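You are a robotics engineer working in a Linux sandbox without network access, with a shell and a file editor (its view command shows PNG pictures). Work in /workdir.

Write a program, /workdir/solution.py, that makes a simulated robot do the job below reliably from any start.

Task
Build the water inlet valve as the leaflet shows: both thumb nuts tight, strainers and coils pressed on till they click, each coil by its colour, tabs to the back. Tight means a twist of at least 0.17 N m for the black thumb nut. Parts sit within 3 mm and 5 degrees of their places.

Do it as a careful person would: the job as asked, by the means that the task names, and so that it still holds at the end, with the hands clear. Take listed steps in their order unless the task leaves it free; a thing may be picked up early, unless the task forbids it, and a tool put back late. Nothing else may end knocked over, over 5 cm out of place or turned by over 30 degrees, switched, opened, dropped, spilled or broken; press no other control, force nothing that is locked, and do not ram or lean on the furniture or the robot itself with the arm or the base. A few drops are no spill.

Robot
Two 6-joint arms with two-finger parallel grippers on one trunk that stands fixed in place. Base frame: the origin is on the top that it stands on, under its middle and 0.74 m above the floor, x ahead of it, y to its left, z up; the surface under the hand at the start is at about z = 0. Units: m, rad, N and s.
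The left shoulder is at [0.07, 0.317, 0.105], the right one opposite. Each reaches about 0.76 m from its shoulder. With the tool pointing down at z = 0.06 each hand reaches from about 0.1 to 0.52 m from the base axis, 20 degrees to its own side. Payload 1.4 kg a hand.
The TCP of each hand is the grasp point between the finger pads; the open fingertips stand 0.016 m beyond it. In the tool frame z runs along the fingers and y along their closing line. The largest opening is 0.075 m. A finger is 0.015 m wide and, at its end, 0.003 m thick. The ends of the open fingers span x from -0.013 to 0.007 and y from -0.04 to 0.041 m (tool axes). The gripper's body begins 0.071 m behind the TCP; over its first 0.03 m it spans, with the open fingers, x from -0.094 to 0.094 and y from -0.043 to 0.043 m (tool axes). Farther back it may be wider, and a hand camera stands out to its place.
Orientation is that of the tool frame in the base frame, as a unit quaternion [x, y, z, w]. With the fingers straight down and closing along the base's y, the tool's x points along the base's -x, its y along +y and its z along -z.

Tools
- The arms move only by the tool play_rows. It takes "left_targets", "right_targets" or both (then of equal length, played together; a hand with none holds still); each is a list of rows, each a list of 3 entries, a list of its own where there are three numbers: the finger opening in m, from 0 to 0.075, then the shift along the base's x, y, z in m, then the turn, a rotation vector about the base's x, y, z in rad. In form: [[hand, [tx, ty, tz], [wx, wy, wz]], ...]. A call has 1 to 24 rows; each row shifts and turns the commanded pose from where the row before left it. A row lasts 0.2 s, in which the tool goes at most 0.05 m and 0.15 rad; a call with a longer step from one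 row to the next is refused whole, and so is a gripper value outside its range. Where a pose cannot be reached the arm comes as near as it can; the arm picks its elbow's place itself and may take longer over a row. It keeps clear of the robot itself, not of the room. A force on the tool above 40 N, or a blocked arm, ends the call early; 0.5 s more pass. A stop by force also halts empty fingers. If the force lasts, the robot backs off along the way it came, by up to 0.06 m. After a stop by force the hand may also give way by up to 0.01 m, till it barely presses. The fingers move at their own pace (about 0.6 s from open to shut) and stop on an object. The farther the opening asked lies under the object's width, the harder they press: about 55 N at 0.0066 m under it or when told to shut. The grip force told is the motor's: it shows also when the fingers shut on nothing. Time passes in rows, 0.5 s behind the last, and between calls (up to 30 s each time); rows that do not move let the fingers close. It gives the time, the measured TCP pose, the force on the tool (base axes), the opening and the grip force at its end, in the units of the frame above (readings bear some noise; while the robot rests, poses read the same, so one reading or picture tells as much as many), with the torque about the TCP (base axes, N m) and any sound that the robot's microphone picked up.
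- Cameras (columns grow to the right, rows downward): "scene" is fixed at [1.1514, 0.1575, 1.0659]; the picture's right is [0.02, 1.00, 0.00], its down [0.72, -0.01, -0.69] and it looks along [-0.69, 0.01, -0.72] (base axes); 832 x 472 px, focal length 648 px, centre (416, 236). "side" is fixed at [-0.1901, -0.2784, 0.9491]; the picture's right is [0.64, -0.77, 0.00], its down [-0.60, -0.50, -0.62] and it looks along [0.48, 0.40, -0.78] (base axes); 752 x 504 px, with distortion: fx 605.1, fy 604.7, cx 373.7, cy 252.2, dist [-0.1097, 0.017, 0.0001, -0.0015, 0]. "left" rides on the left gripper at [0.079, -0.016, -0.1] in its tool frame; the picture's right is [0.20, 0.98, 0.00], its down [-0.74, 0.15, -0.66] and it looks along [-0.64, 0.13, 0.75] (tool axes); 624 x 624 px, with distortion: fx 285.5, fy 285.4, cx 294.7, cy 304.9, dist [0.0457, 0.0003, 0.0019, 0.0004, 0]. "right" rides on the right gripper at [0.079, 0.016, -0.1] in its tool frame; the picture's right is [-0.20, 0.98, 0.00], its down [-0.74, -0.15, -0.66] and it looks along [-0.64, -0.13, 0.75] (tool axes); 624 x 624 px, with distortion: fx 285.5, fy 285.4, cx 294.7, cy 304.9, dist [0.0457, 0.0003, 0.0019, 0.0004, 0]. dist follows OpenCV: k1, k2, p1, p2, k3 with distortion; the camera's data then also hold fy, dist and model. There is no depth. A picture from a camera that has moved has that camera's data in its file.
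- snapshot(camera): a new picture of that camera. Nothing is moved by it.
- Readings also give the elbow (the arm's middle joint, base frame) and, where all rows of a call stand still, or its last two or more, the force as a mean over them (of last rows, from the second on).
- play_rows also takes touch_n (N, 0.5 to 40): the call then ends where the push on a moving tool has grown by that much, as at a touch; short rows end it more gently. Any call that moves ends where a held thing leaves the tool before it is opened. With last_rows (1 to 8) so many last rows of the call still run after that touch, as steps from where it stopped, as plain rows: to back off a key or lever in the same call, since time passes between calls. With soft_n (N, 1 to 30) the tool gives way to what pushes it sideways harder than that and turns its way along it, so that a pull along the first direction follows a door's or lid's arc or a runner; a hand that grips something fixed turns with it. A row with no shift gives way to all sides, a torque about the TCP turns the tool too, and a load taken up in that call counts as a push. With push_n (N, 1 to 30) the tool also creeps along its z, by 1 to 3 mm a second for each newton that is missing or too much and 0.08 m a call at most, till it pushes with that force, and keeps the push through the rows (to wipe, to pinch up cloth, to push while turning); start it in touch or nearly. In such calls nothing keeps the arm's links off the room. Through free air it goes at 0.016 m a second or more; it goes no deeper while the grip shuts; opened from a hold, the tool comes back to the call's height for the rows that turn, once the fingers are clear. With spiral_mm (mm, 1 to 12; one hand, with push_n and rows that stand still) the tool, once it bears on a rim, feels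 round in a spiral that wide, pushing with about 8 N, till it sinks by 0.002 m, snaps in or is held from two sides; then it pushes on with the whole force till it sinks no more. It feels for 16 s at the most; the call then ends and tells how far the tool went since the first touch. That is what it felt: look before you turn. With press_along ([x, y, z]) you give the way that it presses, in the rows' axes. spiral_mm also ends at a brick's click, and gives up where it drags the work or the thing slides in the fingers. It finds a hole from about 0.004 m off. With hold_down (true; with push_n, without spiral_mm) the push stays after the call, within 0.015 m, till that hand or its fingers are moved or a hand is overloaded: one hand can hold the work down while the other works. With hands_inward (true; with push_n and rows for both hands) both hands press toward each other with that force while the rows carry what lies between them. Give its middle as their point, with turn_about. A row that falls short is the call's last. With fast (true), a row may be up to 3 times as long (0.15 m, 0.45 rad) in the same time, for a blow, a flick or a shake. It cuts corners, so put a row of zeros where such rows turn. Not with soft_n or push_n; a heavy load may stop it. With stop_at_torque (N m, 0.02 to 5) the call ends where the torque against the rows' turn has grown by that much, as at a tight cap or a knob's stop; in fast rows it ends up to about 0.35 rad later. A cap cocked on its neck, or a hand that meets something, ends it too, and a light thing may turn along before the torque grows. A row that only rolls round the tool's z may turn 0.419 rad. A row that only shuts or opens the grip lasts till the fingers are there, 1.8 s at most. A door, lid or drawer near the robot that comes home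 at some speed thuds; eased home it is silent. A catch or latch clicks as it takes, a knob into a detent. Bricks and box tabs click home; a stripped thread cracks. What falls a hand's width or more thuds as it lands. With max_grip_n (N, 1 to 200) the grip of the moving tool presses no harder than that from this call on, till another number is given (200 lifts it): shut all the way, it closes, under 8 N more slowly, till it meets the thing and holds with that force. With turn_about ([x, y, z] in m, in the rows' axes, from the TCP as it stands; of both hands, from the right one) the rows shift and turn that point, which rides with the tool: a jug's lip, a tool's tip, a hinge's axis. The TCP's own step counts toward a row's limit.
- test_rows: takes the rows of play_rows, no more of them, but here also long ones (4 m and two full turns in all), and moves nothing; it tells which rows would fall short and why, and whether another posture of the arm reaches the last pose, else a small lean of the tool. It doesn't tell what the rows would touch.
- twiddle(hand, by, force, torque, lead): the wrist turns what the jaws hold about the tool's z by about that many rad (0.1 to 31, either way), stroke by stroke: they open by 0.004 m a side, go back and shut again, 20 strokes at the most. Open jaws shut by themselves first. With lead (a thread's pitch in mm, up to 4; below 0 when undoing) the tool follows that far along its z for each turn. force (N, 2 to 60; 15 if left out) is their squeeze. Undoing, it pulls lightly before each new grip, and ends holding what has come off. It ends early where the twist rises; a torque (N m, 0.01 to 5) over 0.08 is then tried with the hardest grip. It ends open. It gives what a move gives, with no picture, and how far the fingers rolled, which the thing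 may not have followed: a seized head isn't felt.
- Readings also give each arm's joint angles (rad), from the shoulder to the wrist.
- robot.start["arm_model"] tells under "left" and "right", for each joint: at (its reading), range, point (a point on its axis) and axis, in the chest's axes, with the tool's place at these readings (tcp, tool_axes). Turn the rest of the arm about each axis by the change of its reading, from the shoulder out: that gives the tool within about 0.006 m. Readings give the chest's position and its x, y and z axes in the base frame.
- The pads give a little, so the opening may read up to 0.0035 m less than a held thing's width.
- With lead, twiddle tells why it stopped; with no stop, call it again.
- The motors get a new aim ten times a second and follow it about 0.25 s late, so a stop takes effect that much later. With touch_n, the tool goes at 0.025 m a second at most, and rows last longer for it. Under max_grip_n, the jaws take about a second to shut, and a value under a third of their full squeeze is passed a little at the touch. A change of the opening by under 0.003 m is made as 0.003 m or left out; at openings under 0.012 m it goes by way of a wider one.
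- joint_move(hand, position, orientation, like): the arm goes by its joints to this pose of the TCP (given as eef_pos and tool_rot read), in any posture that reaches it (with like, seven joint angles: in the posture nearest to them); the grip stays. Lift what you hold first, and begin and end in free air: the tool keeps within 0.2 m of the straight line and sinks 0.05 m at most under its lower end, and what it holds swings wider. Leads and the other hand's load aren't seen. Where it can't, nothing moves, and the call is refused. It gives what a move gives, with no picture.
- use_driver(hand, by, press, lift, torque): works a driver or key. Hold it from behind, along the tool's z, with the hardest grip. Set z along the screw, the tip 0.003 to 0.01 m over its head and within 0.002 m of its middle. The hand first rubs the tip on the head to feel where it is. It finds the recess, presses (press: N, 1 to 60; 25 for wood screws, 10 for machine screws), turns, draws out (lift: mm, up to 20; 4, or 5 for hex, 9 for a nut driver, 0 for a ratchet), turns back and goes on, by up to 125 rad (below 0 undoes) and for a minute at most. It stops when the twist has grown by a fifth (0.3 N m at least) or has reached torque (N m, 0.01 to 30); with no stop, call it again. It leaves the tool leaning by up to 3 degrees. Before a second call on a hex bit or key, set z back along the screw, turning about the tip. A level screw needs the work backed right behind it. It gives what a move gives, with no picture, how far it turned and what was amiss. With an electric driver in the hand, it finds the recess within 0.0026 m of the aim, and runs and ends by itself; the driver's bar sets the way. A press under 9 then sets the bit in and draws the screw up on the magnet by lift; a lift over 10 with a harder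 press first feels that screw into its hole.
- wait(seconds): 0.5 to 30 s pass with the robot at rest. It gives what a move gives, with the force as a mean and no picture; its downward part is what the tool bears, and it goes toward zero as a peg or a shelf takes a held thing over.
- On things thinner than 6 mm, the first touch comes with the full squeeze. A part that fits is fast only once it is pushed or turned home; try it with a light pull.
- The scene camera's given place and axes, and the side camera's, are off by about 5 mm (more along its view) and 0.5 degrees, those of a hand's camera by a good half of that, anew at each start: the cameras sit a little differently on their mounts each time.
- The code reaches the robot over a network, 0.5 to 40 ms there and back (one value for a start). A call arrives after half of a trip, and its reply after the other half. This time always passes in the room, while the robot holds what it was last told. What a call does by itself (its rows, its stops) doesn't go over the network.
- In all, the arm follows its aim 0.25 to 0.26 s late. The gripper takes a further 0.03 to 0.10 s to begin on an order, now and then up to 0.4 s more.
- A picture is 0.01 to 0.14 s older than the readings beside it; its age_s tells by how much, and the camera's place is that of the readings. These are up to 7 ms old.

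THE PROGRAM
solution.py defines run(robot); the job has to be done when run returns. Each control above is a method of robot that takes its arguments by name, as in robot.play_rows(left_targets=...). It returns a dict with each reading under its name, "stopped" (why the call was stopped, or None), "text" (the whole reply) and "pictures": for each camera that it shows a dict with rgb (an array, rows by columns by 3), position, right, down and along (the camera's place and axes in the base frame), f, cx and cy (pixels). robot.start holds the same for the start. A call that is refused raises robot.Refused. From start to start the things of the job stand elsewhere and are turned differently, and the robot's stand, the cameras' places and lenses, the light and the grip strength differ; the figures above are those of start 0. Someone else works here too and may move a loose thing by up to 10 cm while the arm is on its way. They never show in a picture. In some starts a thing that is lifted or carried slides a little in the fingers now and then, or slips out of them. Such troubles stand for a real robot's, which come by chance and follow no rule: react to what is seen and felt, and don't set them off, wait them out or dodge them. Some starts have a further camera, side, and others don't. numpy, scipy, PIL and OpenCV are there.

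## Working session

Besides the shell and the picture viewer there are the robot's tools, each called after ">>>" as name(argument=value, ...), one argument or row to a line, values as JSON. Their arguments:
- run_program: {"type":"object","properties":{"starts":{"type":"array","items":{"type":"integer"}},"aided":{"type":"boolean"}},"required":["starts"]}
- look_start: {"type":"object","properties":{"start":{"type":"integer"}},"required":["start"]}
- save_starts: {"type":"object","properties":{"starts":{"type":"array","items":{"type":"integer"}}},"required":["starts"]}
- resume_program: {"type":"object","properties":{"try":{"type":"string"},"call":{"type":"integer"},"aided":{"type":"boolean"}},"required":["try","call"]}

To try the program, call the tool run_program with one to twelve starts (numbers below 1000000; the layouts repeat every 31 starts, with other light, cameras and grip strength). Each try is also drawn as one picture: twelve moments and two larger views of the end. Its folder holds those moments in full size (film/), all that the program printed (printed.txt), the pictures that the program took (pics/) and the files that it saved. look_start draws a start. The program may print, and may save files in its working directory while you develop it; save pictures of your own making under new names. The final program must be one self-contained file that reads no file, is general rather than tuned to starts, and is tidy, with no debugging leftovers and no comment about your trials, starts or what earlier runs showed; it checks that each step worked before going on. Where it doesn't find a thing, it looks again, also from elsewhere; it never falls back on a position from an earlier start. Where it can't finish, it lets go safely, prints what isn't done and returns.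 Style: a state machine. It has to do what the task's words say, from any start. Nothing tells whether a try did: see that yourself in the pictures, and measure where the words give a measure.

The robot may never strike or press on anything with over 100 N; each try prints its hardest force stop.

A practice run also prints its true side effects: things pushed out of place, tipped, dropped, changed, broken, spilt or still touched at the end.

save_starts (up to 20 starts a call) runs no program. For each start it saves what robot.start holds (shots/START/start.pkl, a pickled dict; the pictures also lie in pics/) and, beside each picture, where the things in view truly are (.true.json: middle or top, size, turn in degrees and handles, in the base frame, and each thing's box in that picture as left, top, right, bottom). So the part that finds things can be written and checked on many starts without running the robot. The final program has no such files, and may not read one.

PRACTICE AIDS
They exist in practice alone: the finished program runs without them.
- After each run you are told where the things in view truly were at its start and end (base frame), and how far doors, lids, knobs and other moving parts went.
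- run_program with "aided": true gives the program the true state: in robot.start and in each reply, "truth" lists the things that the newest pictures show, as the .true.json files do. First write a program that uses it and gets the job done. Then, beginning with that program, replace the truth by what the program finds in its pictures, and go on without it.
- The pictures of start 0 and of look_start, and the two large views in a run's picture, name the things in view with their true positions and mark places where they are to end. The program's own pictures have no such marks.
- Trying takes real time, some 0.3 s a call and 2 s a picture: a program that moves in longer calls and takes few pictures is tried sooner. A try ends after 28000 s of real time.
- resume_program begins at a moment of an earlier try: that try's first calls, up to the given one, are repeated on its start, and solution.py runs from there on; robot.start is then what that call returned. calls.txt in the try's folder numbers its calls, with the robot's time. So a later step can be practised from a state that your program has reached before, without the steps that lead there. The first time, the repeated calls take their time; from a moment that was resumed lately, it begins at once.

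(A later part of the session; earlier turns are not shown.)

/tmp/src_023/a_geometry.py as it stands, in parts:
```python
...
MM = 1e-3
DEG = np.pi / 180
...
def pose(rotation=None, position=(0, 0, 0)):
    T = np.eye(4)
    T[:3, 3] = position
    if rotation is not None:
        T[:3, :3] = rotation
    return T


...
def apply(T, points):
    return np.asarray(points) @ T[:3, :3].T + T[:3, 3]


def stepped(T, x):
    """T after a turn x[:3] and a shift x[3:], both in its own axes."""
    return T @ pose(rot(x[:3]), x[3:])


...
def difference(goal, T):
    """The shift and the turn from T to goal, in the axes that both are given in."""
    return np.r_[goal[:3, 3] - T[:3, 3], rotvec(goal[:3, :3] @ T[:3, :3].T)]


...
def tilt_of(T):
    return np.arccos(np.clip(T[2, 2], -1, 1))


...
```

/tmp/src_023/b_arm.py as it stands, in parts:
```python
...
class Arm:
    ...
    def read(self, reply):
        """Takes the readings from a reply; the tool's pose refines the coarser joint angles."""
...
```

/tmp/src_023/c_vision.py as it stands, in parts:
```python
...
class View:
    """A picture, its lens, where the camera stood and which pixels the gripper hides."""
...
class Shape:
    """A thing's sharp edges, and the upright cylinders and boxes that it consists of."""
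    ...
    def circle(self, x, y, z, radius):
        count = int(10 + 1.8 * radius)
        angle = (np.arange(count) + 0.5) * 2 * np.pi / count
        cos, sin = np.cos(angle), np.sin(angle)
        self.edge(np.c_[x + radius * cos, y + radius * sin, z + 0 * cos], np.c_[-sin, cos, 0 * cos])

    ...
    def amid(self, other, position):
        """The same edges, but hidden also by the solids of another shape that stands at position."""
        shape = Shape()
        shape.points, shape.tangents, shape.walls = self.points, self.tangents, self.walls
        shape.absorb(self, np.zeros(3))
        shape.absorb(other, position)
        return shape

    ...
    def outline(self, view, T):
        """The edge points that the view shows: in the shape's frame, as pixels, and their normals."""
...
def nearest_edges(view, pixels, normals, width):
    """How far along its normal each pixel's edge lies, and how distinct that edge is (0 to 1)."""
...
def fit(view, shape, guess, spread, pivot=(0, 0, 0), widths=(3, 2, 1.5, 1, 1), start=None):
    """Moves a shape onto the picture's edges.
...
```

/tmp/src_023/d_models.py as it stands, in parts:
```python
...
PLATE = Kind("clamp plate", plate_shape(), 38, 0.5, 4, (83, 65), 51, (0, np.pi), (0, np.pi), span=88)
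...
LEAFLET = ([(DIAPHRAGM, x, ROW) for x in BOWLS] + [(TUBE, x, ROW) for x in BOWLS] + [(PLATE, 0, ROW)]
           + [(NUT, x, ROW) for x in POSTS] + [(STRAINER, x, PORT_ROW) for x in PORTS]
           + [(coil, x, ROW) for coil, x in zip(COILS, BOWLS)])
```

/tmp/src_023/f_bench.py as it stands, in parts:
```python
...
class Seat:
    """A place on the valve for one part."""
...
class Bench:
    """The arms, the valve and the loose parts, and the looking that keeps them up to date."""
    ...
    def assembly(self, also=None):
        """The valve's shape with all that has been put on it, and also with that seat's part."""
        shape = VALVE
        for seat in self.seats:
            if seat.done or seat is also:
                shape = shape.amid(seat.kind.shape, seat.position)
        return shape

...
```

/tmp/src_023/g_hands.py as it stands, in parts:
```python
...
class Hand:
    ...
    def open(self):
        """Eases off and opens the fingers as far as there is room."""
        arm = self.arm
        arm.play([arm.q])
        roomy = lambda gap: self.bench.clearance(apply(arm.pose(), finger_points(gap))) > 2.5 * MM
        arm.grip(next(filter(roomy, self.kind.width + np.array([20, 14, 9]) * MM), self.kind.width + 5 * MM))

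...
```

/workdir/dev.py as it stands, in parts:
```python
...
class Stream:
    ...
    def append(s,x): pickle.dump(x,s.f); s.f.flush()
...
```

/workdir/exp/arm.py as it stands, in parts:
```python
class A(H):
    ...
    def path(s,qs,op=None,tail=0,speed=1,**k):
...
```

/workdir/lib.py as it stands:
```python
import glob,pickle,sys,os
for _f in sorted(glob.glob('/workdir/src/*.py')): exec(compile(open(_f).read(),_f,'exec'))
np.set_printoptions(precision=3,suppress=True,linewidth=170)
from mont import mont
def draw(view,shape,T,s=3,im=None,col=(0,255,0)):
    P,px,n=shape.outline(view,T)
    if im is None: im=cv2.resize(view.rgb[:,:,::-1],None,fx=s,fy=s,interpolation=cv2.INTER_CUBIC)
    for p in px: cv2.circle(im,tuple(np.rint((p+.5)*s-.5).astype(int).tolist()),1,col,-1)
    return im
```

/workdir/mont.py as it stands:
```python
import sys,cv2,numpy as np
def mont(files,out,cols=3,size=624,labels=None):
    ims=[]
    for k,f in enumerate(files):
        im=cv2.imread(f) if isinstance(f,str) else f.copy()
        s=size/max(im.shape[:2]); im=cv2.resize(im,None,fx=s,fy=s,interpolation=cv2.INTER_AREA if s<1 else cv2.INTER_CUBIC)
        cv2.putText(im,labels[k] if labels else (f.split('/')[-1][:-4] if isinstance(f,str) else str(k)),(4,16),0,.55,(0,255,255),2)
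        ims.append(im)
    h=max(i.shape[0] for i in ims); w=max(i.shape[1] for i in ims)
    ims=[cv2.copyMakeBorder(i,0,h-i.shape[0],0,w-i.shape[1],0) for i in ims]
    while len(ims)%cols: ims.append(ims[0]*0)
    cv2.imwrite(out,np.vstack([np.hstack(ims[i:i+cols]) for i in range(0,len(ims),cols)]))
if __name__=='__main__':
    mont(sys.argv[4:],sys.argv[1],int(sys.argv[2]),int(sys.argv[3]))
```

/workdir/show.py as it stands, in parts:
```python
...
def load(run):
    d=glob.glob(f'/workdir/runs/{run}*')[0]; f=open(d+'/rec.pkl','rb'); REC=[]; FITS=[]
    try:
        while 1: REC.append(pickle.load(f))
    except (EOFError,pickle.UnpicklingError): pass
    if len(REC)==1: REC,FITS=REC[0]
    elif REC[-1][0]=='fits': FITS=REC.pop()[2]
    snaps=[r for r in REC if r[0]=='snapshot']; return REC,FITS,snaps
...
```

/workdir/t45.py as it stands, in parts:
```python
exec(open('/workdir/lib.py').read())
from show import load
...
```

```bash
cd /workdir && cat > dsl.py <<'E'
exec(open('/workdir/lib.py').read())
def entries(fn,runs='*',pics=None):
    for f in sorted(glob.glob(f'/workdir/ds/{runs}.pkl')):
        for e in pickle.load(open(f,'rb')):
            if e['fn']==fn and (pics is None or e['pic'] in pics): e['run']=os.path.basename(f)[:-4].replace('_start','/'); yield e
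def view_of(e):
    v=View({**e['raw'],'rgb':cv2.imdecode(e['raw']['rgb'],1)}); v.camera=e['camera']; v.tool=e['tool']; v.hidden=cv2.imdecode(e['hidden'],0); return v
def bench_of(e):
    b=Bench.__new__(Bench); b.valve=e['valve']; b.parts=[]; b.trays=[]
    b.seats=[Seat(kind,np.array([x*MM,y*MM,kind.seated]),d) for (kind,x,y),d in zip(LEAFLET,e['done'])]; return b
def tile(ims,c=None,name='s'):
    H=max(i.shape[0] for i in ims); W=max(i.shape[1] for i in ims); c=c or max(1,min(len(ims),1750//W))
    out=np.zeros((H*((len(ims)+c-1)//c),W*c,3),np.uint8)
    for i,im in enumerate(ims): out[i//c*H:i//c*H+im.shape[0],i%c*W:i%c*W+im.shape[1]]=im
    cv2.imwrite(f'/workdir/v/{name}.png',out)
def label(im,t): cv2.putText(im,str(t),(4,16),0,.55,(0,255,255),2); return im
def draw2(v,shape,T,s=2,box=None):
    P,px,n=shape.outline(v,T); o,w=nearest_edges(v,px,n,1); good=w*(np.abs(o)<.8)
    x0,y0,x1,y1=box or (0,0,624,624)
    im=cv2.resize(np.ascontiguousarray(v.rgb[y0:y1,x0:x1,::-1]),None,fx=s,fy=s,interpolation=cv2.INTER_CUBIC)
    for p,g in zip(px,good): cv2.circle(im,tuple(np.rint((p-[x0,y0]+.5)*s-.5).astype(int).tolist()),1,(0,255,0) if g>.5 else (0,0,255),-1)
    return im
E
cat > t52.py <<'E'
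exec(open('/workdir/dsl.py').read())
ims=[]
for r,p in (('023_start26',132),('023_start62',154),('023_start35',144)):
    e=next(entries('lock_valve',r,[p])); v=view_of(e); b=bench_of(e); sh=b.assembly()
    f=fit(v,sh,e['guess'],[DEG]*3+[4*MM]*3,widths=(4,3,2,1.5,1,1)); ims.append(label(draw2(v,sh,f.pose,2.5,(0,0,624,320)),f'{r} {p} {f.quality:.2f}'))
tile(ims[:2],1)
E
python t52.py
```

```text
(no output)
```

View /workdir/v/s.png

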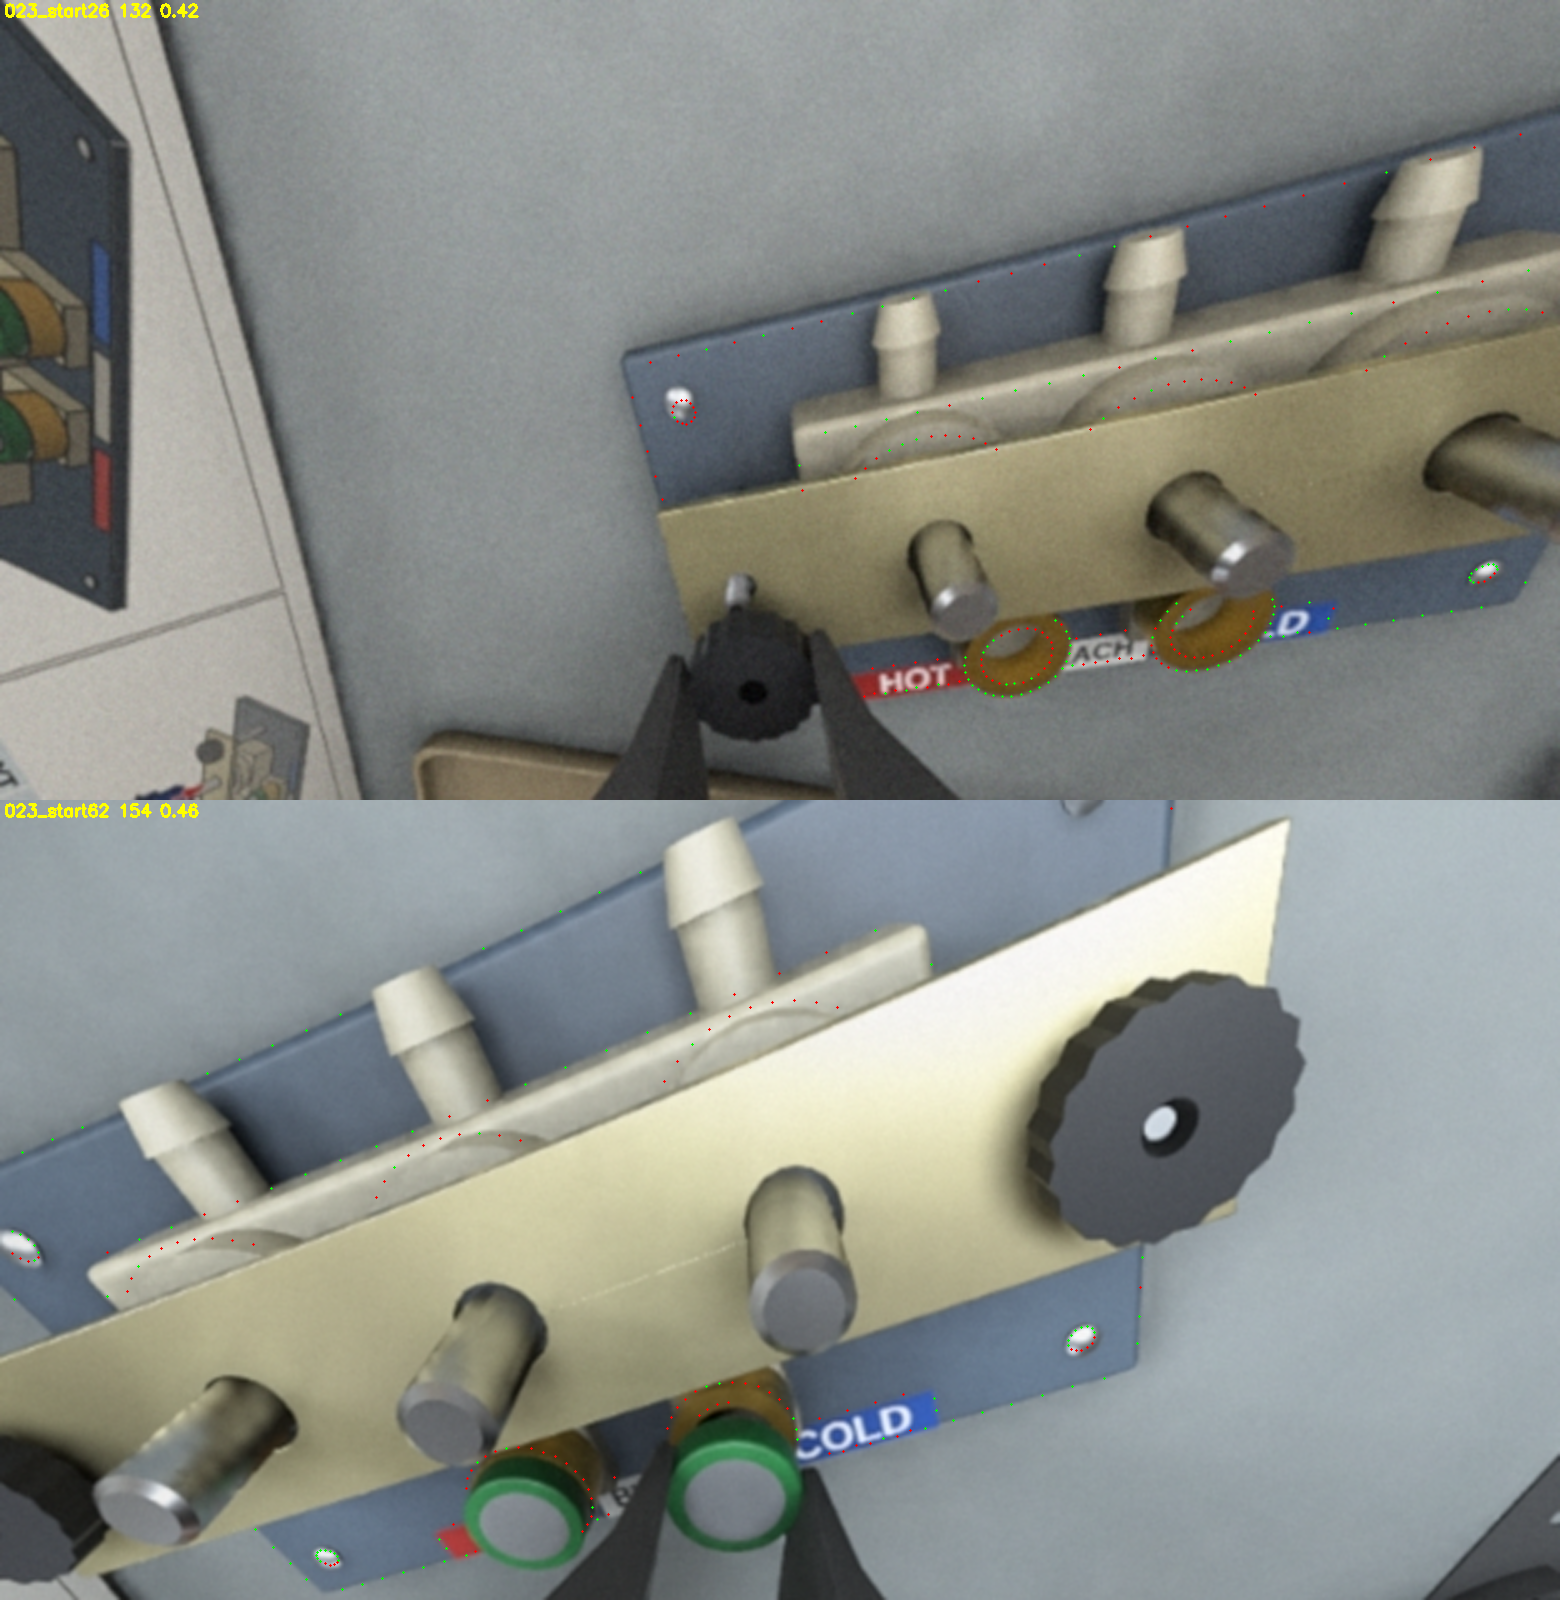

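```bash
cd /workdir && cat > t53.py <<'E'
exec(open('/workdir/dsl.py').read())
def merged(b,skip=(),also=None):
    sh=b.assembly(also); sh=sh.amid(Shape(),np.zeros(3)); sh.walls=list(sh.walls)
    for s in b.seats:
        if s.done and s.kind not in skip:
            o=s.kind.shape; x,y,z=s.position
            sh.points=np.vstack([sh.points,o.points+s.position]); sh.tangents=np.vstack([sh.tangents,o.tangents])
            sh.walls+=[(c+[x,y,z,z,0,0],n) for c,n in o.walls]
    return sh
if __name__=='__main__':
  rows=[]
  D=[DEG]*3+[4*MM]*3; W=(4,3,2,1.5,1,1); last=None
  for e in entries('lock_valve'):
    if sum(e['done'])<7: continue
    key=(e['run'],e['seat'],e['also'])
    if key==last: continue
    last=key
    v=view_of(e); b=bench_of(e); also=None if e['also'] is None else b.seats[e['also']]; seat=b.seats[e['seat']]
    a=fit(v,b.assembly(also),e['guess'],D,widths=W); c=fit(v,merged(b,also=also),e['guess'],D,widths=W); d=fit(v,merged(b,(PLATE,),also),c.pose,D,widths=(1.5,1,1))
    at=lambda T:apply(T,seat.pose(0,seat.kind.mouths[0])[:3,3]); r=e['result']
    print(e['run'],e['pic'],e['seat'],'A' if also else ' ',f'q {a.quality:.2f} {c.quality:.2f} {d.quality:.2f}','old-all',None if r is None else np.round((at(r)-at(c.pose))*1e3,1),'noplate-all',np.round((at(d.pose)-at(c.pose))*1e3,1),f'tilt {tilt_of(c.pose)/DEG:.1f}')
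E
python t53.py
```

```text
023/26 132 7   q 0.42 0.33 0.45 old-all None noplate-all [ 1.1 -1.1  0.3] tilt 0.8
023/33 110 7   q 0.73 0.64 0.71 old-all [ 0.1 -0.2  0.5] noplate-all [-0.  -0.1  0. ] tilt 0.9
023/33 114 7 A q 0.19 0.18 0.18 old-all None noplate-all [ 0.1 -0.1  0.1] tilt 2.3
023/33 147 7   q 0.14 0.15 0.15 old-all None noplate-all [ 0.1 -0.5 -0.3] tilt 1.1
023/35 98 7   q 0.68 0.71 0.75 old-all [-0.  -0.2  0.2] noplate-all [-0.1  0.   0.1] tilt 0.5
023/35 101 7 A q 0.73 0.74 0.73 old-all [ 0.1 -0.7  0.3] noplate-all [ 0.1 -0.1  0.3] tilt 0.6
023/35 125 8   q 0.70 0.64 0.64 old-all [ 0.1 -0.9 -0.4] noplate-all [-0.2 -1.  -0.9] tilt 0.3
023/35 127 8 A q 0.77 0.62 0.68 old-all [ 0.2 -0.1 -0.4] noplate-all [-0.  -0.2  0. ] tilt 0.4
023/35 131 9   q 0.54 0.54 0.53 old-all [-0.5  0.6  1.5] noplate-all [ 0.  -0.1  0. ] tilt 0.6
023/35 138 9 A q 0.55 0.53 0.53 old-all [-0.2  0.5  0.7] noplate-all [-0.  -0.1  0. ] tilt 0.7
023/35 142 10   q 0.56 0.49 0.51 old-all [ 0.  -0.1 -0. ] noplate-all [ 0.  -0.1  0.1] tilt 0.3
023/35 149 10 A q 0.53 0.53 0.51 old-all [0.1 0.5 0.9] noplate-all [0.  0.  0.1] tilt 0.6
023/35 153 11   q 0.59 0.63 0.67 old-all [-0.1 -0.9 -1. ] noplate-all [-0.1 -0.3 -0.3] tilt 0.4
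023/35 158 11 A q 0.57 0.62 0.64 old-all [ 0.1 -0.8 -0.8] noplate-all [-0.  -0.3 -0.2] tilt 0.3
023/35 162 12   q 0.61 0.67 0.70 old-all [ 0.1 -0.6 -0.1] noplate-all [-0.  -0.1 -0.1] tilt 0.6
023/35 165 12 A q 0.59 0.68 0.72 old-all [-0.1 -0.5 -0.4] noplate-all [-0.  -0.1 -0. ] tilt 0.6
023/35 169 13   q 0.69 0.77 0.78 old-all [ 0.3 -0.6  0.4] noplate-all [ 0.  -0.   0.1] tilt 0.1
023/35 173 13 A q 0.77 0.76 0.78 old-all [ 0.3 -0.4  0.2] noplate-all [ 0. -0.  0.] tilt 0.2
023/36 101 7   q 0.78 0.74 0.78 old-all [-0.4  0.5  1.6] noplate-all [-0.1  0.3  0.2] tilt 0.5
023/36 108 7 A q 0.17 0.15 0.16 old-all [4.6 2.9 3.3] noplate-all [ 0.3 -0.2  0.1] tilt 1.2
023/36 120 8   q 0.75 0.71 0.70 old-all [0.4 0.1 1.1] noplate-all [-0.3 -0.4 -0.4] tilt 0.3
023/36 122 8 A q 0.81 0.65 0.59 old-all [-0.3 -0.   0.5] noplate-all [-0.2  0.3  0.2] tilt 0.2
023/36 126 9   q 0.68 0.56 0.54 old-all [-0.  -0.6 -0.2] noplate-all [-0.1 -0.1  0.1] tilt 0.4
023/36 128 9 A q 0.66 0.57 0.54 old-all [-0.1 -0.6 -0.2] noplate-all [-0.1 -0.1  0.1] tilt 0.4
023/36 132 10   q 0.58 0.50 0.58 old-all [ 0.1  0.1 -0.1] noplate-all [-0.1 -0.1 -0. ] tilt 0.5
023/36 134 10 A q 0.60 0.54 0.55 old-all [ 0.  -0.2  0.1] noplate-all [-0.1 -0.1  0.1] tilt 0.2
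023/36 138 11   q 0.85 0.76 0.77 old-all [-0.2  0.  -0.5] noplate-all [-0.1 -0.1 -0.1] tilt 0.3
023/36 143 11 A q 0.86 0.75 0.77 old-all [-0.1 -0.5  0.7] noplate-all [-0.1 -0.1 -0.1] tilt 0.2
023/36 151 12   q 0.66 0.72 0.75 old-all [-0.3 -0.4  0. ] noplate-all [-0.1 -0.1 -0. ] tilt 0.3
023/36 153 12 A q 0.68 0.73 0.76 old-all [-0.  -0.3 -0.6] noplate-all [-0.  -0.1 -0. ] tilt 0.3
023/36 157 13   q 0.58 0.82 0.82 old-all [ 0.  -0.4  0.2] noplate-all [-0.  0.  0.] tilt 0.2
023/36 161 13 A q 0.82 0.80 0.82 old-all [ 0.1 -0.4  0.2] noplate-all [0. 0. 0.] tilt 0.0
023/47 142 7   q 0.80 0.69 0.81 old-all [0.  0.1 0.7] noplate-all [-0.  -0.   0.2] tilt 0.6
023/47 145 7 A q 0.73 0.64 0.69 old-all [-1.  -0.2  0.5] noplate-all [-0.2 -0.2  0.1] tilt 0.3
023/47 161 8   q 0.34 0.68 0.74 old-all [-0.   0.3 -0. ] noplate-all [-0.1 -0.   0. ] tilt 0.3
023/47 163 8 A q 0.78 0.72 0.75 old-all [-0.2 -0.1  1.5] noplate-all [-0.2 -0.  -0.1] tilt 0.1
023/47 167 9   q 0.66 0.54 0.59 old-all [ 0.  -0.1 -0.1] noplate-all [ 0.1 -0.2 -0. ] tilt 0.6
023/47 170 9 A q 0.68 0.55 0.59 old-all [-0.1  0.   0.1] noplate-all [-0.  -0.1  0.1] tilt 0.8
023/47 174 10   q 0.46 0.32 0.49 old-all [ 0.6  0.6 -0.2] noplate-all [ 0.2  0.4 -0.2] tilt 0.6
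023/47 177 10 A q 0.53 0.56 0.62 old-all [ 0.3 -0.3  1.2] noplate-all [-0. -0. -0.] tilt 0.7
023/47 181 11   q 0.47 0.66 0.72 old-all [0.3 0.1 0.1] noplate-all [-0.1 -0.1 -0.1] tilt 0.5
023/47 184 11 A q 0.70 0.66 0.72 old-all [0.5 0.1 0.1] noplate-all [-0.1 -0.  -0.1] tilt 0.6
023/47 193 12   q 0.74 0.75 0.79 old-all [0.  0.2 0. ] noplate-all [-0. -0. -0.] tilt 0.8
023/47 196 12 A q 0.72 0.73 0.78 old-all [-0.2  0.3  0.2] noplate-all [-0. -0. -0.] tilt 0.6
023/47 200 13   q 0.61 0.66 0.70 old-all [-0.7 -0.6 -2.4] noplate-all [-0.  -0.   0.1] tilt 0.3
023/47 202 13 A q 0.64 0.65 0.70 old-all [-0.6 -0.4 -2. ] noplate-all [-0. -0.  0.] tilt 0.3
023/62 110 7   q 0.63 0.68 0.70 old-all [ 0.4 -0.3 -0.5] noplate-all [ 0.1 -0.   0.2] tilt 1.2
023/62 112 7 A q 0.77 0.66 0.68 old-all [-0.  -0.   1.9] noplate-all [ 0.  -0.2  0.2] tilt 0.6
023/62 130 8   q 0.76 0.70 0.73 old-all [-0.3  0.2 -0.1] noplate-all [-0.1  0.1  0. ] tilt 0.3
023/62 132 8 A q 0.69 0.67 0.71 old-all [-0.2  0.4  0.6] noplate-all [-0.3  0.5  0.7] tilt 0.1
023/62 136 9   q 0.61 0.53 0.55 old-all [ 0.  -0.1  0.3] noplate-all [0.1 0.  0.1] tilt 0.5
023/62 149 9 A q 0.60 0.54 0.55 old-all [ 0.  -0.   0.3] noplate-all [0.1 0.  0. ] tilt 0.5
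023/62 153 10   q 0.58 0.53 0.56 old-all [0.  0.  0.4] noplate-all [0.1 0.  0. ] tilt 0.8
023/62 166 10 A q 0.45 0.52 0.56 old-all [ 0.3 -0.1  2. ] noplate-all [ 0.1  0.1 -0. ] tilt 0.8
023/62 170 11   q 0.57 0.61 0.63 old-all [-0.2  0.5  2. ] noplate-all [ 0. -0.  0.] tilt 0.4
023/62 172 11 A q 0.56 0.63 0.65 old-all [-0.2  0.6  2. ] noplate-all [ 0. -0.  0.] tilt 0.4
023/73 103 7   q 0.70 0.76 0.77 old-all [ 0.3 -0.2  0.1] noplate-all [ 0.2 -0.1 -0.1] tilt 0.5
023/73 107 7 A q 0.64 0.67 0.66 old-all [ 0.4 -1.1  0.1] noplate-all [ 0.1 -0.   0.4] tilt 0.7
023/73 115 8   q 0.73 0.65 0.70 old-all [ 0.2 -0.6 -0.1] noplate-all [ 0.3 -0.2  0.1] tilt 0.4
023/73 117 8 A q 0.80 0.62 0.73 old-all [-0.1 -0.3  0.1] noplate-all [ 0.2 -0.3  0.2] tilt 0.3
023/73 121 9   q 0.65 0.57 0.58 old-all [ 0.5 -0.5 -0.9] noplate-all [ 0.  -0.1 -0. ] tilt 0.5
023/73 133 9 A q 0.70 0.54 0.57 old-all [ 0.4 -0.5 -0.7] noplate-all [ 0.  -0.   0.1] tilt 0.6
023/73 137 10   q 0.62 0.57 0.62 old-all [ 0.1 -0.2 -0.1] noplate-all [ 0.  -0.2  0. ] tilt 0.4
023/73 139 10 A q 0.63 0.55 0.59 old-all [ 0.  -0.2  0. ] noplate-all [ 0.  -0.1  0. ] tilt 0.5
023/73 143 11   q 0.68 0.70 0.71 old-all [ 0.1 -0.9 -0.4] noplate-all [ 0.1 -0.2  0. ] tilt 0.3
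023/73 145 11 A q 0.65 0.69 0.72 old-all [ 0.2 -0.5 -0.1] noplate-all [ 0.1 -0.   0.1] tilt 0.3
023/73 153 12   q 0.63 0.70 0.74 old-all [-0.3 -1.  -0.4] noplate-all [ 0. -0.  0.] tilt 0.3
023/73 156 12 A q 0.64 0.72 0.76 old-all [-0.3 -0.7 -0.4] noplate-all [ 0.  -0.   0.1] tilt 0.3
023/73 160 13   q 0.67 0.68 0.72 old-all [-0.9 -1.1  0.2] noplate-all [ 0.  -0.   0.1] tilt 0.4
023/73 163 13 A q 0.70 0.70 0.73 old-all [-0.5 -0.8 -0.3] noplate-all [ 0. -0.  0.] tilt 0.5
```

```bash
cd /workdir && cat > t54.py <<'E'
from t53 import *
rng=np.random.default_rng(0); ims=[]
for r,p in (('023_start26',132),('023_start62',154)):
    e=next(entries('lock_valve',r,[p])); v=view_of(e); b=bench_of(e)
    for sh in (b.assembly(),merged(b)):
        F=[fit(v,sh,stepped(e['guess'],rng.normal(0,1,6)*([1.5*DEG]*3+[3*MM]*3)),[3*DEG]*3+[10*MM]*3,widths=(6,4,3,2,1.5,1,1)) for _ in range(60)]
        F.sort(key=lambda f:-f.quality); f=F[0]; print([round(x.quality,2) for x in F[:20]],difference(f.pose,e['guess'])*[1e3,1e3,1e3,57,57,57])
    ims.append(label(draw2(v,sh,f.pose,2.5,(0,0,624,320)),f'{r} {p} {f.quality:.2f}'))
tile(ims[:2],1)
E
python t54.py
```

```text
[0.62, 0.61, 0.61, 0.6, 0.6, 0.6, 0.57, 0.44, 0.44, 0.42, 0.41, 0.41, 0.4, 0.39, 0.39, 0.39, 0.38, 0.38, 0.38, 0.37] [ 2.615 -1.876  0.985  0.76   0.716 -0.1  ]
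[0.56, 0.55, 0.55, 0.55, 0.55, 0.55, 0.55, 0.55, 0.55, 0.55, 0.54, 0.54, 0.54, 0.54, 0.54, 0.54, 0.54, 0.54, 0.54, 0.54] [ 2.323 -1.699  0.642  0.96   0.426 -0.394]
[0.57, 0.57, 0.56, 0.55, 0.55, 0.55, 0.54, 0.52, 0.49, 0.48, 0.46, 0.45, 0.45, 0.45, 0.45, 0.44, 0.44, 0.44, 0.43, 0.43] [ 0.799  2.16  -0.658 -0.163  0.341  0.269]
[0.54, 0.54, 0.54, 0.54, 0.54, 0.53, 0.53, 0.53, 0.53, 0.53, 0.52, 0.52, 0.52, 0.51, 0.51, 0.5, 0.48, 0.48, 0.46, 0.39] [ 0.647  2.129 -0.603 -0.076  0.274  0.312]
```

View /workdir/v/s.png

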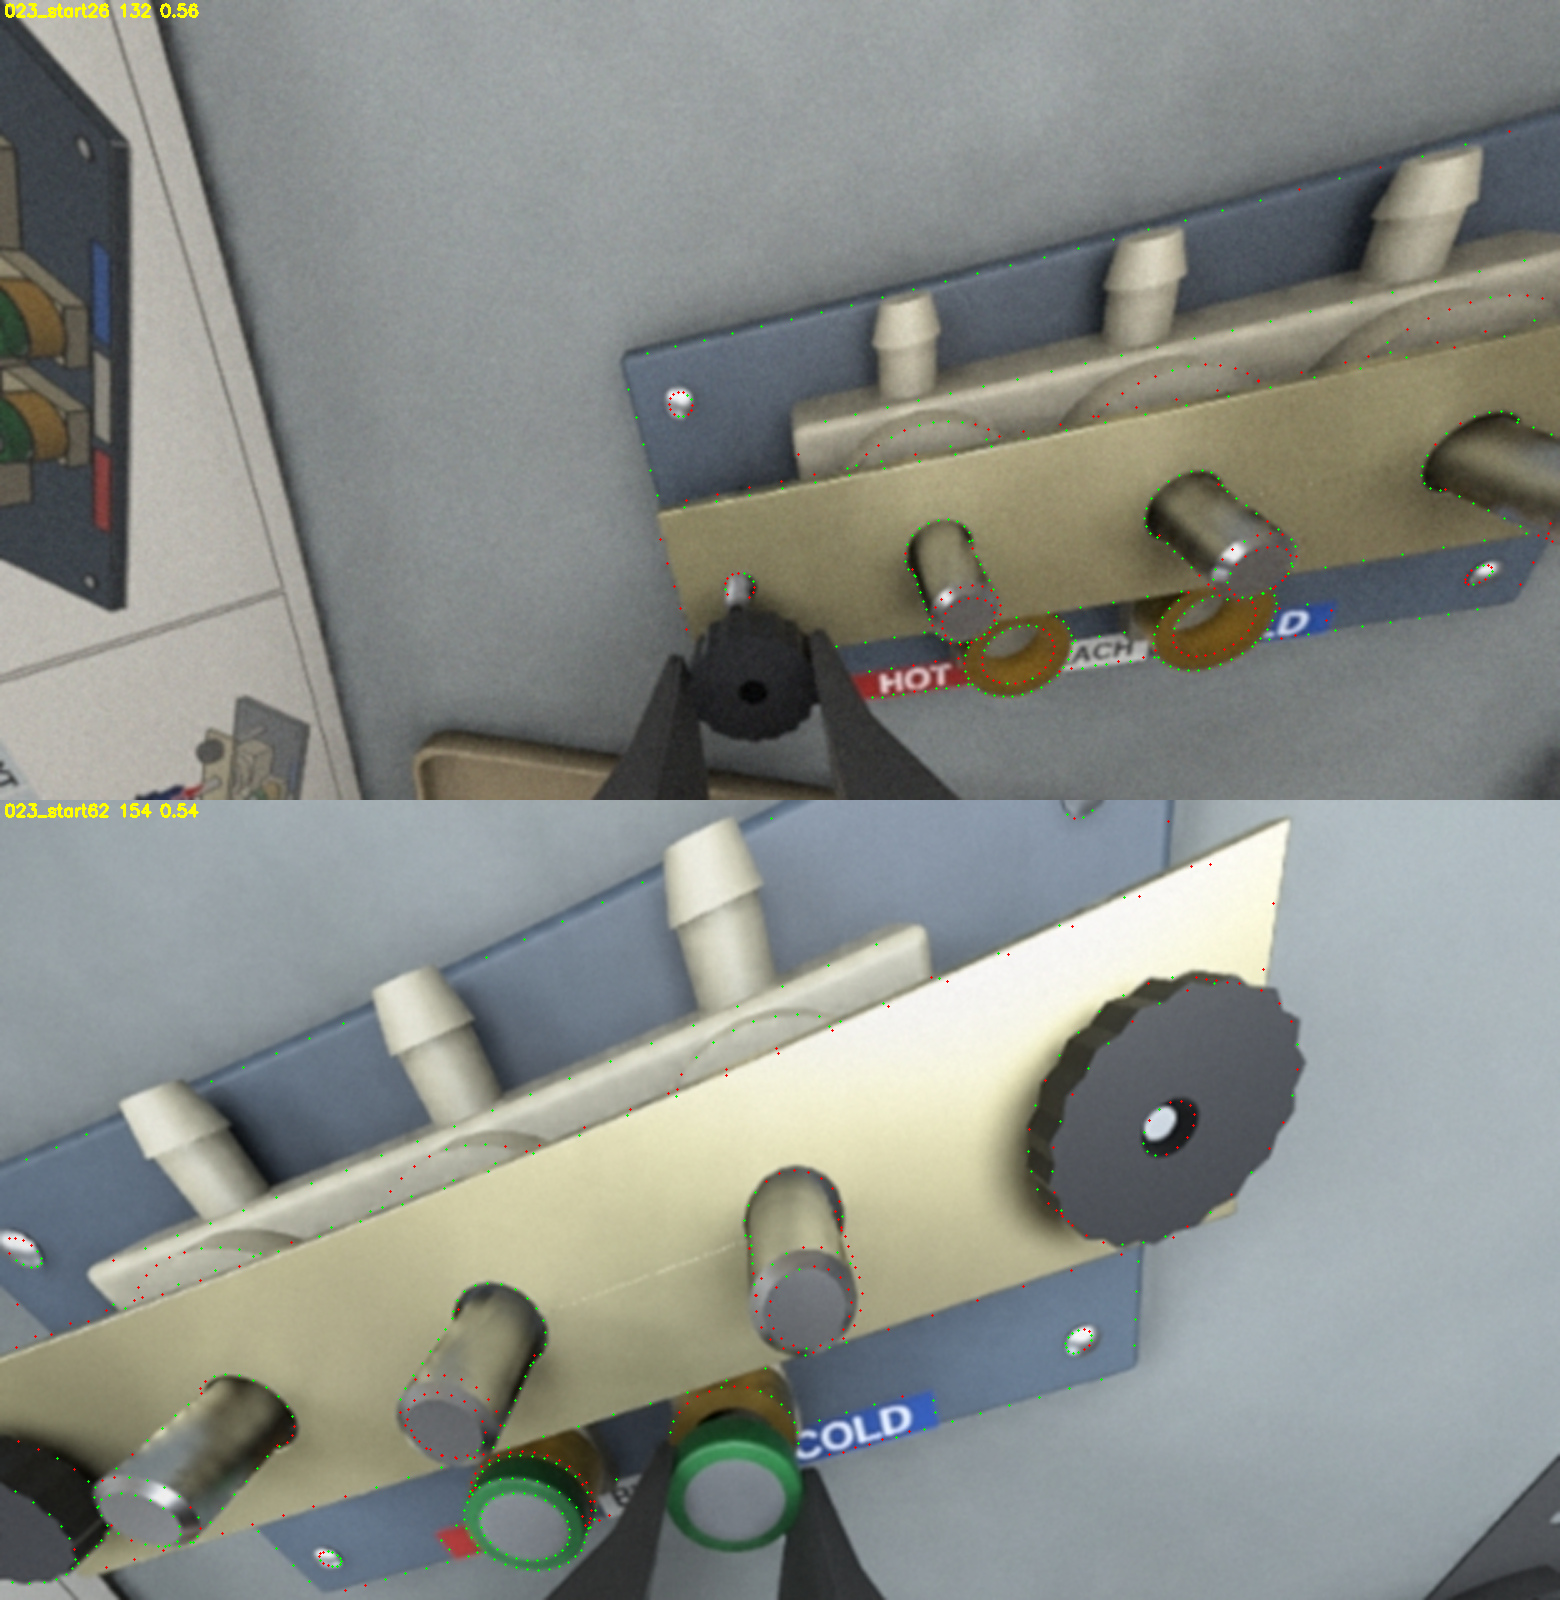

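```bash
cd /workdir && awk '/===== strainer at -23/{p=1} /===== strainer at \+23/{p=0} p' runs/023_start73/log.txt | grep -vE "settle" | grep -v "valve q=0.[0-4]" | cut -c1-150 | awk '!/BEAR/ || (++n%3==0)'
```

```text
===== strainer at -23 mm call 843 t 1287.4 wall 1999 left part [400.61 408.07   3.05] heading 15 lean 0 cost 0.00 place None
   fit#118 strainer q=0.84 n=80 at [401.25 405.98   2.75] tilt 0.3 moved [ 0.2   0.21 -0.3 ] [-0.09  0.15  0.  ]
   fit#119 strainer q=0.74 n=81 at [401.22 407.03   2.23] tilt 0.3 moved [ 0.42  0.16 -0.51] [ 0.12  0.03 -0.  ]
 TAKEN gap 0.0231 held [-0.68 -0.03 27.26] tilt 0.3
 HELD 120 [-0.35  0.3  26.6 ] by [ 0.33  0.33 -0.66] [-0.26  0.03  0.  ]
   fit#121 valve q=0.65 n=272 at [245.86 197.24   0.62] tilt 0.5 moved [ 0.45 -0.35  0.62] [ 0.33  0.34 -0.08]
   fit#121 valve q=0.66 n=273 at [246.31 196.79  -0.21] tilt 0.1 moved [ 0.55 -0.41 -0.4 ] [0.04 0.03 0.14]
   fit#122 valve q=0.66 n=273 at [245.63 196.41  -0.25] tilt 0.2 moved [-0.69 -0.38 -0.25] [-0.19  0.05  0.02]
   fit#122 valve q=0.67 n=273 at [245.62 196.41  -0.25] tilt 0.2 moved [ 0.49 -0.03  0.09] [-0.12 -0.33  0.13]
 ALIGNED [0.86 0.42 2.44] [-0.08  0.04  0.2 ] call 863
 ENTER True [-0.93  0.53 -5.64] F [-2.6  1.1  0.8]
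 LOWER short 0.5 F [-0.3 -0.8  3.2]
 BEAR 12 True z 24.8 F [ 1.3 -1.  16.5]
 BEAR 21 True z 24.1 F [ 1.4 -1.  24.7]
 BEAR 30 True z 20.9 F [ 1.4 -2.7 30.7]
 BEAR 39 True z 20.7 F [ 2.5 -2.5 38.8]
SETBACK in press: the strainer at -23 mm does not click [call 878 pic 122] 
   fit#124 valve q=0.67 n=272 at [245.88 196.44  -0.35] tilt 0.3 moved [ 0.25  0.03 -0.35] [-0.28  0.15 -0.  ]
   fit#124 valve q=0.68 n=272 at [245.89 196.44  -0.35] tilt 0.3 moved [ 0.27  0.03 -0.35] [-0.3   0.15 -0.01]
   fit#125 valve q=0.64 n=269 at [245.57 196.56  -0.23] tilt 0.2 moved [-0.32  0.12 -0.23] [-0.22  0.07  0.12]
   fit#125 valve q=0.64 n=269 at [245.57 196.56  -0.24] tilt 0.2 moved [ 0.02 -0.25 -0.05] [-0.34 -0.05  0.09]
 ALIGNED [0.78 0.11 1.93] [-0.06 -0.11 -0.12] call 888
 ENTER True [-0.57  0.2  -4.44] F [-1.7  0.1  1.1]
 LOWER short 0.6 F [ 0.7 -1.3  2.1]
 BEAR 9 True z 25.7 F [-0.1  0.4 12.7]
 BEAR 18 True z 24.7 F [ 1.3 -1.3 20.3]
 BEAR 27 True z 21.2 F [ 0.5 -0.3 27.1]
 BEAR 36 True z 20.8 F [ 0.5 -1.  35.4]
SETBACK in press: the strainer at -23 mm does not click [call 902 pic 125] 
 LOWER short 4.4 F [-0.8  1.3  3. ]
===== strainer at -23 mm call 917 t 1385.1 wall 2175 left part [150.17 -57.43   2.93] heading 15 lean 0 cost 0.01 place None
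   fit#128 strainer q=0.76 n=80 at [149.46 -57.32   2.76] tilt 0.4 moved [ 0.08 -0.21 -0.17] [ 0.36  0.11 -0.  ]
   fit#129 strainer q=0.78 n=81 at [149.76 -56.85   3.38] tilt 0.8 moved [-0.15  0.25  0.62] [0.22 0.5  0.  ]
 TAKEN gap 0.0231 held [-0.59 -0.13 27.49] tilt 0.9
 HELD 130 [-0.51  0.23 27.23] by [ 0.08  0.36 -0.26] [0.17 0.27 0.  ]
   fit#131 valve q=0.68 n=280 at [245.45 195.54  -0.45] tilt 0.3 moved [-0.12 -1.02 -0.45] [-0.33  0.05 -0.19]
   fit#131 valve q=0.69 n=280 at [245.45 195.54  -0.45] tilt 0.3 moved [ 0.77 -0.27 -0.27] [-0.13 -0.22 -0.05]
   fit#131 valve q=0.55 n=275 at [244.53 197.15   1.61] tilt 1.2 moved [-2.02 -0.93  1.53] [0.49 1.05 2.73]
   fit#132 valve q=0.65 n=273 at [245.72 195.77  -0.13] tilt 0.2 moved [ 0.27  0.24 -0.13] [-0.19 -0.05 -0.1 ]
   fit#132 valve q=0.64 n=273 at [245.74 195.77  -0.14] tilt 0.2 moved [ 0.29  0.23 -0.14] [-0.22 -0.06 -0.11]
 ALIGNED [ 0.65 -0.28  3.09] [-0.15  0.11 -0.03] call 945
 ENTER True [-1.59 -0.12 -6.41] F [-1.7  1.3 -0.3]
 LOWER short 1.0 F [ 0.8 -0.5  3.1]
 BEAR 9 True z 25.9 F [ 0.3 -1.  11.7]
   [950 t=1429.2] play_rows {} None ['heard: snap']
 INSEAT 133 [-0.02  0.13 -0.31] [ 0.87  0.02 -0.  ]
   truth strainer [-23.37 -28.82  34.  ] yaw -194 tilt 0
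```

```bash
cd /workdir && cat > t55.py <<'E'
import sys,numpy as np
from show import load
REC,FITS,snaps=load(sys.argv[1]); a,b=map(int,sys.argv[2].split('-')); side=sys.argv[3]; name=sys.argv[4]
np.set_printoptions(precision=1,suppress=True,linewidth=200)
for i in range(a,b+1):
    n,k,r=REC[i]
    if n=='test_rows': continue
    p=np.array(r.get(side+'_eef_pos',p if i>a else [0,0,0]))
    v=sorted([x for x in r.get('truth',[]) if name in x['name']],key=lambda x:np.linalg.norm(np.subtract(x['centre'],p)))[:1]
    v=[(np.round(np.array(x['centre'])*1e3).astype(int).tolist(),x['yaw'],x.get('tilt')) for x in v]
    rows=k.get(side+'_targets')
    if n=='snapshot': print(i,n,v); continue
    print(i,n[:4],len(rows) if rows else '', p*1e3,'gap',r[side+'_finger_gap'],'F',r[side+'_wrist_force'],v,r['stopped'] or '',[l for l in r['text'].split('\n') if l.startswith('heard')] or '')
E
python t55.py 023_start73 863-881 left strainer; python t55.py 023_start73 945-953 left strainer; python t55.py 023_start62 1012-1030 left strainer
```

```text
863 snapshot [([233, 161, 46], -169.0, 0)]
864 play 6 [232.  164.3  56.4] gap 0.0231 F [-2.6, 1.1, 0.8] [([231, 162, 39], -169.0, 2)]  
865 play 6 [232.1 163.9  52.9] gap 0.0231 F [-0.3, -0.8, 3.2] [([232, 162, 35], -169.0, 0)]  
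866 play 4 [231.7 163.8  52.6] gap 0.0231 F [-0.8, -0.4, 6.5] [([232, 162, 35], -169.0, 0)]  
867 play 4 [231.6 163.8  52. ] gap 0.0231 F [-0.3, -0.4, 12.5] [([232, 162, 35], -169.0, 0)]  
868 play 4 [231.2 163.1  51.5] gap 0.0234 F [1.3, -1.0, 16.5] [([232, 162, 34], -169.0, 0)]  
869 play 4 [231.1 163.   51.4] gap 0.0234 F [0.9, -1.0, 18.7] [([232, 162, 34], -169.0, 0)]  
870 play 4 [231.3 163.4  51.2] gap 0.0234 F [1.3, -0.9, 21.7] [([232, 162, 34], -169.0, 0)]  
871 play 4 [230.9 163.1  50.9] gap 0.0234 F [1.4, -1.0, 24.7] [([232, 162, 34], -169.0, 0)]  
872 play 4 [230.1 164.5  49.4] gap 0.0234 F [-0.3, -1.3, 26.0] [([232, 162, 34], -169.0, 0)]  
873 play 4 [229.6 164.4  48.1] gap 0.0234 F [2.1, -1.6, 27.7] [([232, 162, 34], -169.0, 0)]  
874 play 4 [229.7 164.7  47.8] gap 0.0234 F [1.4, -2.7, 30.7] [([232, 162, 34], -169.0, 0)]  
875 play 4 [229.7 164.7  47.7] gap 0.0234 F [3.1, -2.6, 32.5] [([232, 162, 34], -169.0, 0)]  
876 play 4 [229.7 164.7  47.6] gap 0.0234 F [1.9, -2.8, 35.0] [([232, 162, 34], -169.0, 0)]  
877 play 4 [229.4 164.4  47.6] gap 0.0234 F [2.5, -2.5, 38.8] [([232, 162, 34], -169.0, 0)]  
878 play 4 [231.7 164.   52.2] gap 0.0234 F [0.4, -0.5, 5.5] [([232, 162, 34], -169.0, 0)]  
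879 play 9 [231.9 164.   69.2] gap 0.0234 F [0.3, -0.6, -1.0] [([232, 161, 51], -169.0, 0)]  
880 snapshot [([232, 161, 51], -169.0, 0)]
881 join  [232.1 163.8  69.1] gap 0.0234 F [0.4, -1.5, 0.4] [([232, 161, 51], -169.0, 0)]  
945 snapshot [([232, 161, 47], -169.0, 1)]
946 play 6 [231.2 164.5  56.3] gap 0.0231 F [-1.7, 1.3, -0.3] [([231, 162, 38], -169.0, 1)]  
947 play 7 [231.3 163.9  54.1] gap 0.0231 F [0.8, -0.5, 3.1] [([232, 162, 35], -169.0, 1)]  
948 play 4 [231.1 164.1  53.8] gap 0.0231 F [-0.9, 0.4, 5.3] [([232, 162, 35], -169.0, 1)]  
949 play 4 [231.  164.2  53.1] gap 0.0231 F [0.3, -1.0, 11.7] [([232, 162, 35], -169.0, 1)]  
950 play 4 [231.  163.4  51.9] gap 0.0231 F [0.1, -0.7, 13.5] [([232, 161, 34], -169.0, 0)]  ['heard: snap']
951 play 4 [231.4 164.3  52.7] gap 0.0231 F [-0.3, -0.7, 4.5] [([232, 161, 34], -169.0, 0)]  
952 play 1 [231.5 164.1  52.8] gap 0.0231 F [0.5, -0.2, 1.7] [([232, 161, 34], -169.0, 0)]  
953 play 1 [231.8 164.3  52.8] gap 0.0441 F [-0.7, 0.1, 0.2] [([232, 161, 34], -169.0, 0)]  
1012 play 1 [348.2 219.2  63.5] gap 0.0239 F [0.0, -0.3, -0.4] [([347, 218, 48], -11.0, 0)]  
1013 snapshot [([347, 218, 48], -11.0, 0)]
1014 play 6 [347.3 219.   55.4] gap 0.0239 F [-1.7, -0.5, 0.1] [([346, 218, 40], -11.0, 2)]  
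1015 play 6 [347.4 219.1  51.2] gap 0.0239 F [2.0, -0.6, 2.7] [([346, 218, 35], -11.0, 1)]  
1016 play 4 [347.1 219.6  50.4] gap 0.0239 F [1.2, -0.9, 6.2] [([346, 218, 35], -11.0, 1)]  
1017 play 4 [346.5 220.2  49.7] gap 0.0239 F [-0.6, -0.4, 11.2] [([346, 218, 35], -11.0, 1)]  
1018 play 4 [346.1 219.5  48.6] gap 0.0239 F [-1.5, 1.6, 15.0] [([346, 218, 34], -11.0, 0)]  
1019 play 4 [345.8 219.5  48.3] gap 0.0239 F [-0.3, 1.6, 17.7] [([346, 218, 34], -11.0, 0)]  
1020 play 4 [346.  220.7  48.4] gap 0.0239 F [0.2, 0.2, 20.5] [([346, 218, 34], -11.0, 0)]  
1021 play 4 [344.1 221.   46.2] gap 0.0239 F [-1.5, -0.8, 22.0] [([346, 218, 34], -11.0, 0)]  
1022 play 4 [342.9 220.4  43.7] gap 0.0239 F [0.0, 0.5, 22.6] [([346, 218, 34], -11.0, 0)]  
1023 play 4 [342.3 220.2  43.6] gap 0.0239 F [-1.5, 1.5, 26.5] [([346, 218, 34], -11.0, 0)]  
1024 play 4 [342.3 221.2  43.2] gap 0.0239 F [-1.3, -0.6, 28.4] [([346, 218, 34], -11.0, 0)]  
1025 play 4 [342.1 221.   42.9] gap 0.0239 F [-0.2, 0.0, 32.0] [([346, 218, 34], -11.0, 0)]  
1026 play 4 [342.  221.6  42.7] gap 0.0239 F [1.0, 0.0, 35.2] [([346, 218, 34], -11.0, 0)]  
1027 play 4 [347.1 219.7  49.9] gap 0.0239 F [-2.9, 0.3, 3.9] [([346, 218, 34], -11.0, 0)]  
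1028 play 9 [347.  219.2  67.5] gap 0.0239 F [0.8, 0.3, -1.7] [([346, 218, 51], -11.0, 0)]  
1029 snapshot [([346, 218, 51], -11.0, 0)]
1030 join  [347.  219.   67.4] gap 0.0239 F [0.2, 0.9, 0.6] [([346, 218, 51], -11.0, 0)]  
```

```bash
cd /workdir && python - <<'E'
from show import load
REC,F,S=load('023_start73')
for i in (868,950):
    r=REC[i][2]; print(i,[l[:150] for l in r['text'].split('\n') if not l.startswith(('right_','truth','chest'))]); print([k for k in r if not k.startswith(('left_','right_'))]); print([a for a in r['truth'] if 'strain' in a['name']])
E
ls runs/023_start73; grep -n -i "snap\|click" runs/023_start73/calls.txt | head; for d in runs/02[0-3]*; do echo $d $(grep -c "heard: snap" $d/log.txt) $(grep -c "does not click" $d/log.txt); done
```

```text
868 ['t: 1322.7', 'left_eef_pos: [0.2312, 0.1631, 0.0515]', 'left_tool_rot: [0.522, 0.853, -0.005, -0.014]', 'left_wrist_force: [1.3, -1.0, 16.5]', 'left_ft_torque: [-0.01, 0.01, 0.0]', 'left_finger_gap: 0.0234', 'left_gripper_force: 52.1', 'left_joint angles: [0.735, 0.024, 0.0, 2.101, 1.042, 1.557, -0.365]', 'left_elbow: [0.079, 0.2821, 0.369]', "left joints allow a turn about the tool's z of: [1.745, -2.618]"]
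['stopped', 'text', 't', "left joints allow a turn about the tool's z of", 'chest position', 'chest axes', 'truth', 'pictures']
[{'name': 'strainer', 'centre': [0.396, 0.475, 0.013], 'size': [0.025, 0.025, 0.018], 'yaw': -90.0, 'tilt': 0, 'foot_top_z': [0.004, 0.022]}, {'name': 'strainer', 'centre': [0.232, 0.162, 0.034], 'size': [0.025, 0.025, 0.018], 'yaw': -169.0, 'tilt': 0, 'foot_top_z': [0.025, 0.044]}]
950 ['t: 1429.2', 'left_eef_pos: [0.231, 0.1634, 0.0519]', 'left_tool_rot: [0.525, 0.851, -0.001, -0.007]', 'left_wrist_force: [0.1, -0.7, 13.5]', 'left_ft_torque: [0.11, -0.1, 0.01]', 'left_finger_gap: 0.0231', 'left_gripper_force: 51.9', 'left_joint angles: [0.742, 0.009, 0.0, 2.114, 1.033, 1.566, -0.363]', 'left_elbow: [0.0761, 0.2849, 0.3689]', "left joints allow a turn about the tool's z of: [1.745, -2.618]", 'heard: snap']
['stopped', 'text', 't', "left joints allow a turn about the tool's z of", 'chest position', 'chest axes', 'heard', 'truth', 'pictures']
[{'name': 'strainer', 'centre': [0.396, 0.475, 0.013], 'size': [0.025, 0.025, 0.018], 'yaw': -90.0, 'tilt': 0, 'foot_top_z': [0.004, 0.022]}, {'name': 'strainer', 'centre': [0.232, 0.161, 0.034], 'size': [0.025, 0.025, 0.018], 'yaw': -169.0, 'tilt': 0, 'foot_top_z': [0.025, 0.043]}]
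calls.txt
film
film.png
log.txt
pics
printed.txt
rec.pkl
solution.py
17:17 13.8 s snapshot
20:20 19.8 s snapshot
23:23 24.1 s snapshot
26:26 28.7 s snapshot
30:30 37.0 s snapshot
33:33 42.2 s snapshot
37:37 49.3 s snapshot
40:40 52.9 s snapshot
43:43 58.3 s snapshot
46:46 64.4 s snapshot
runs/020_start9 0 0
runs/021_start0 0 0
runs/021_start16 0 0
runs/021_start23 5 0
runs/021_start9 0 0
runs/022_start0 0 0
runs/022_start16 0 0
runs/022_start23 0 0
runs/022_start3 0 0
runs/023_start26 0 0
runs/023_start33 0 0
runs/023_start35 5 0
runs/023_start36 5 0
runs/023_start47 5 0
runs/023_start62 3 2
runs/023_start71 0 0
runs/023_start73 5 2
```

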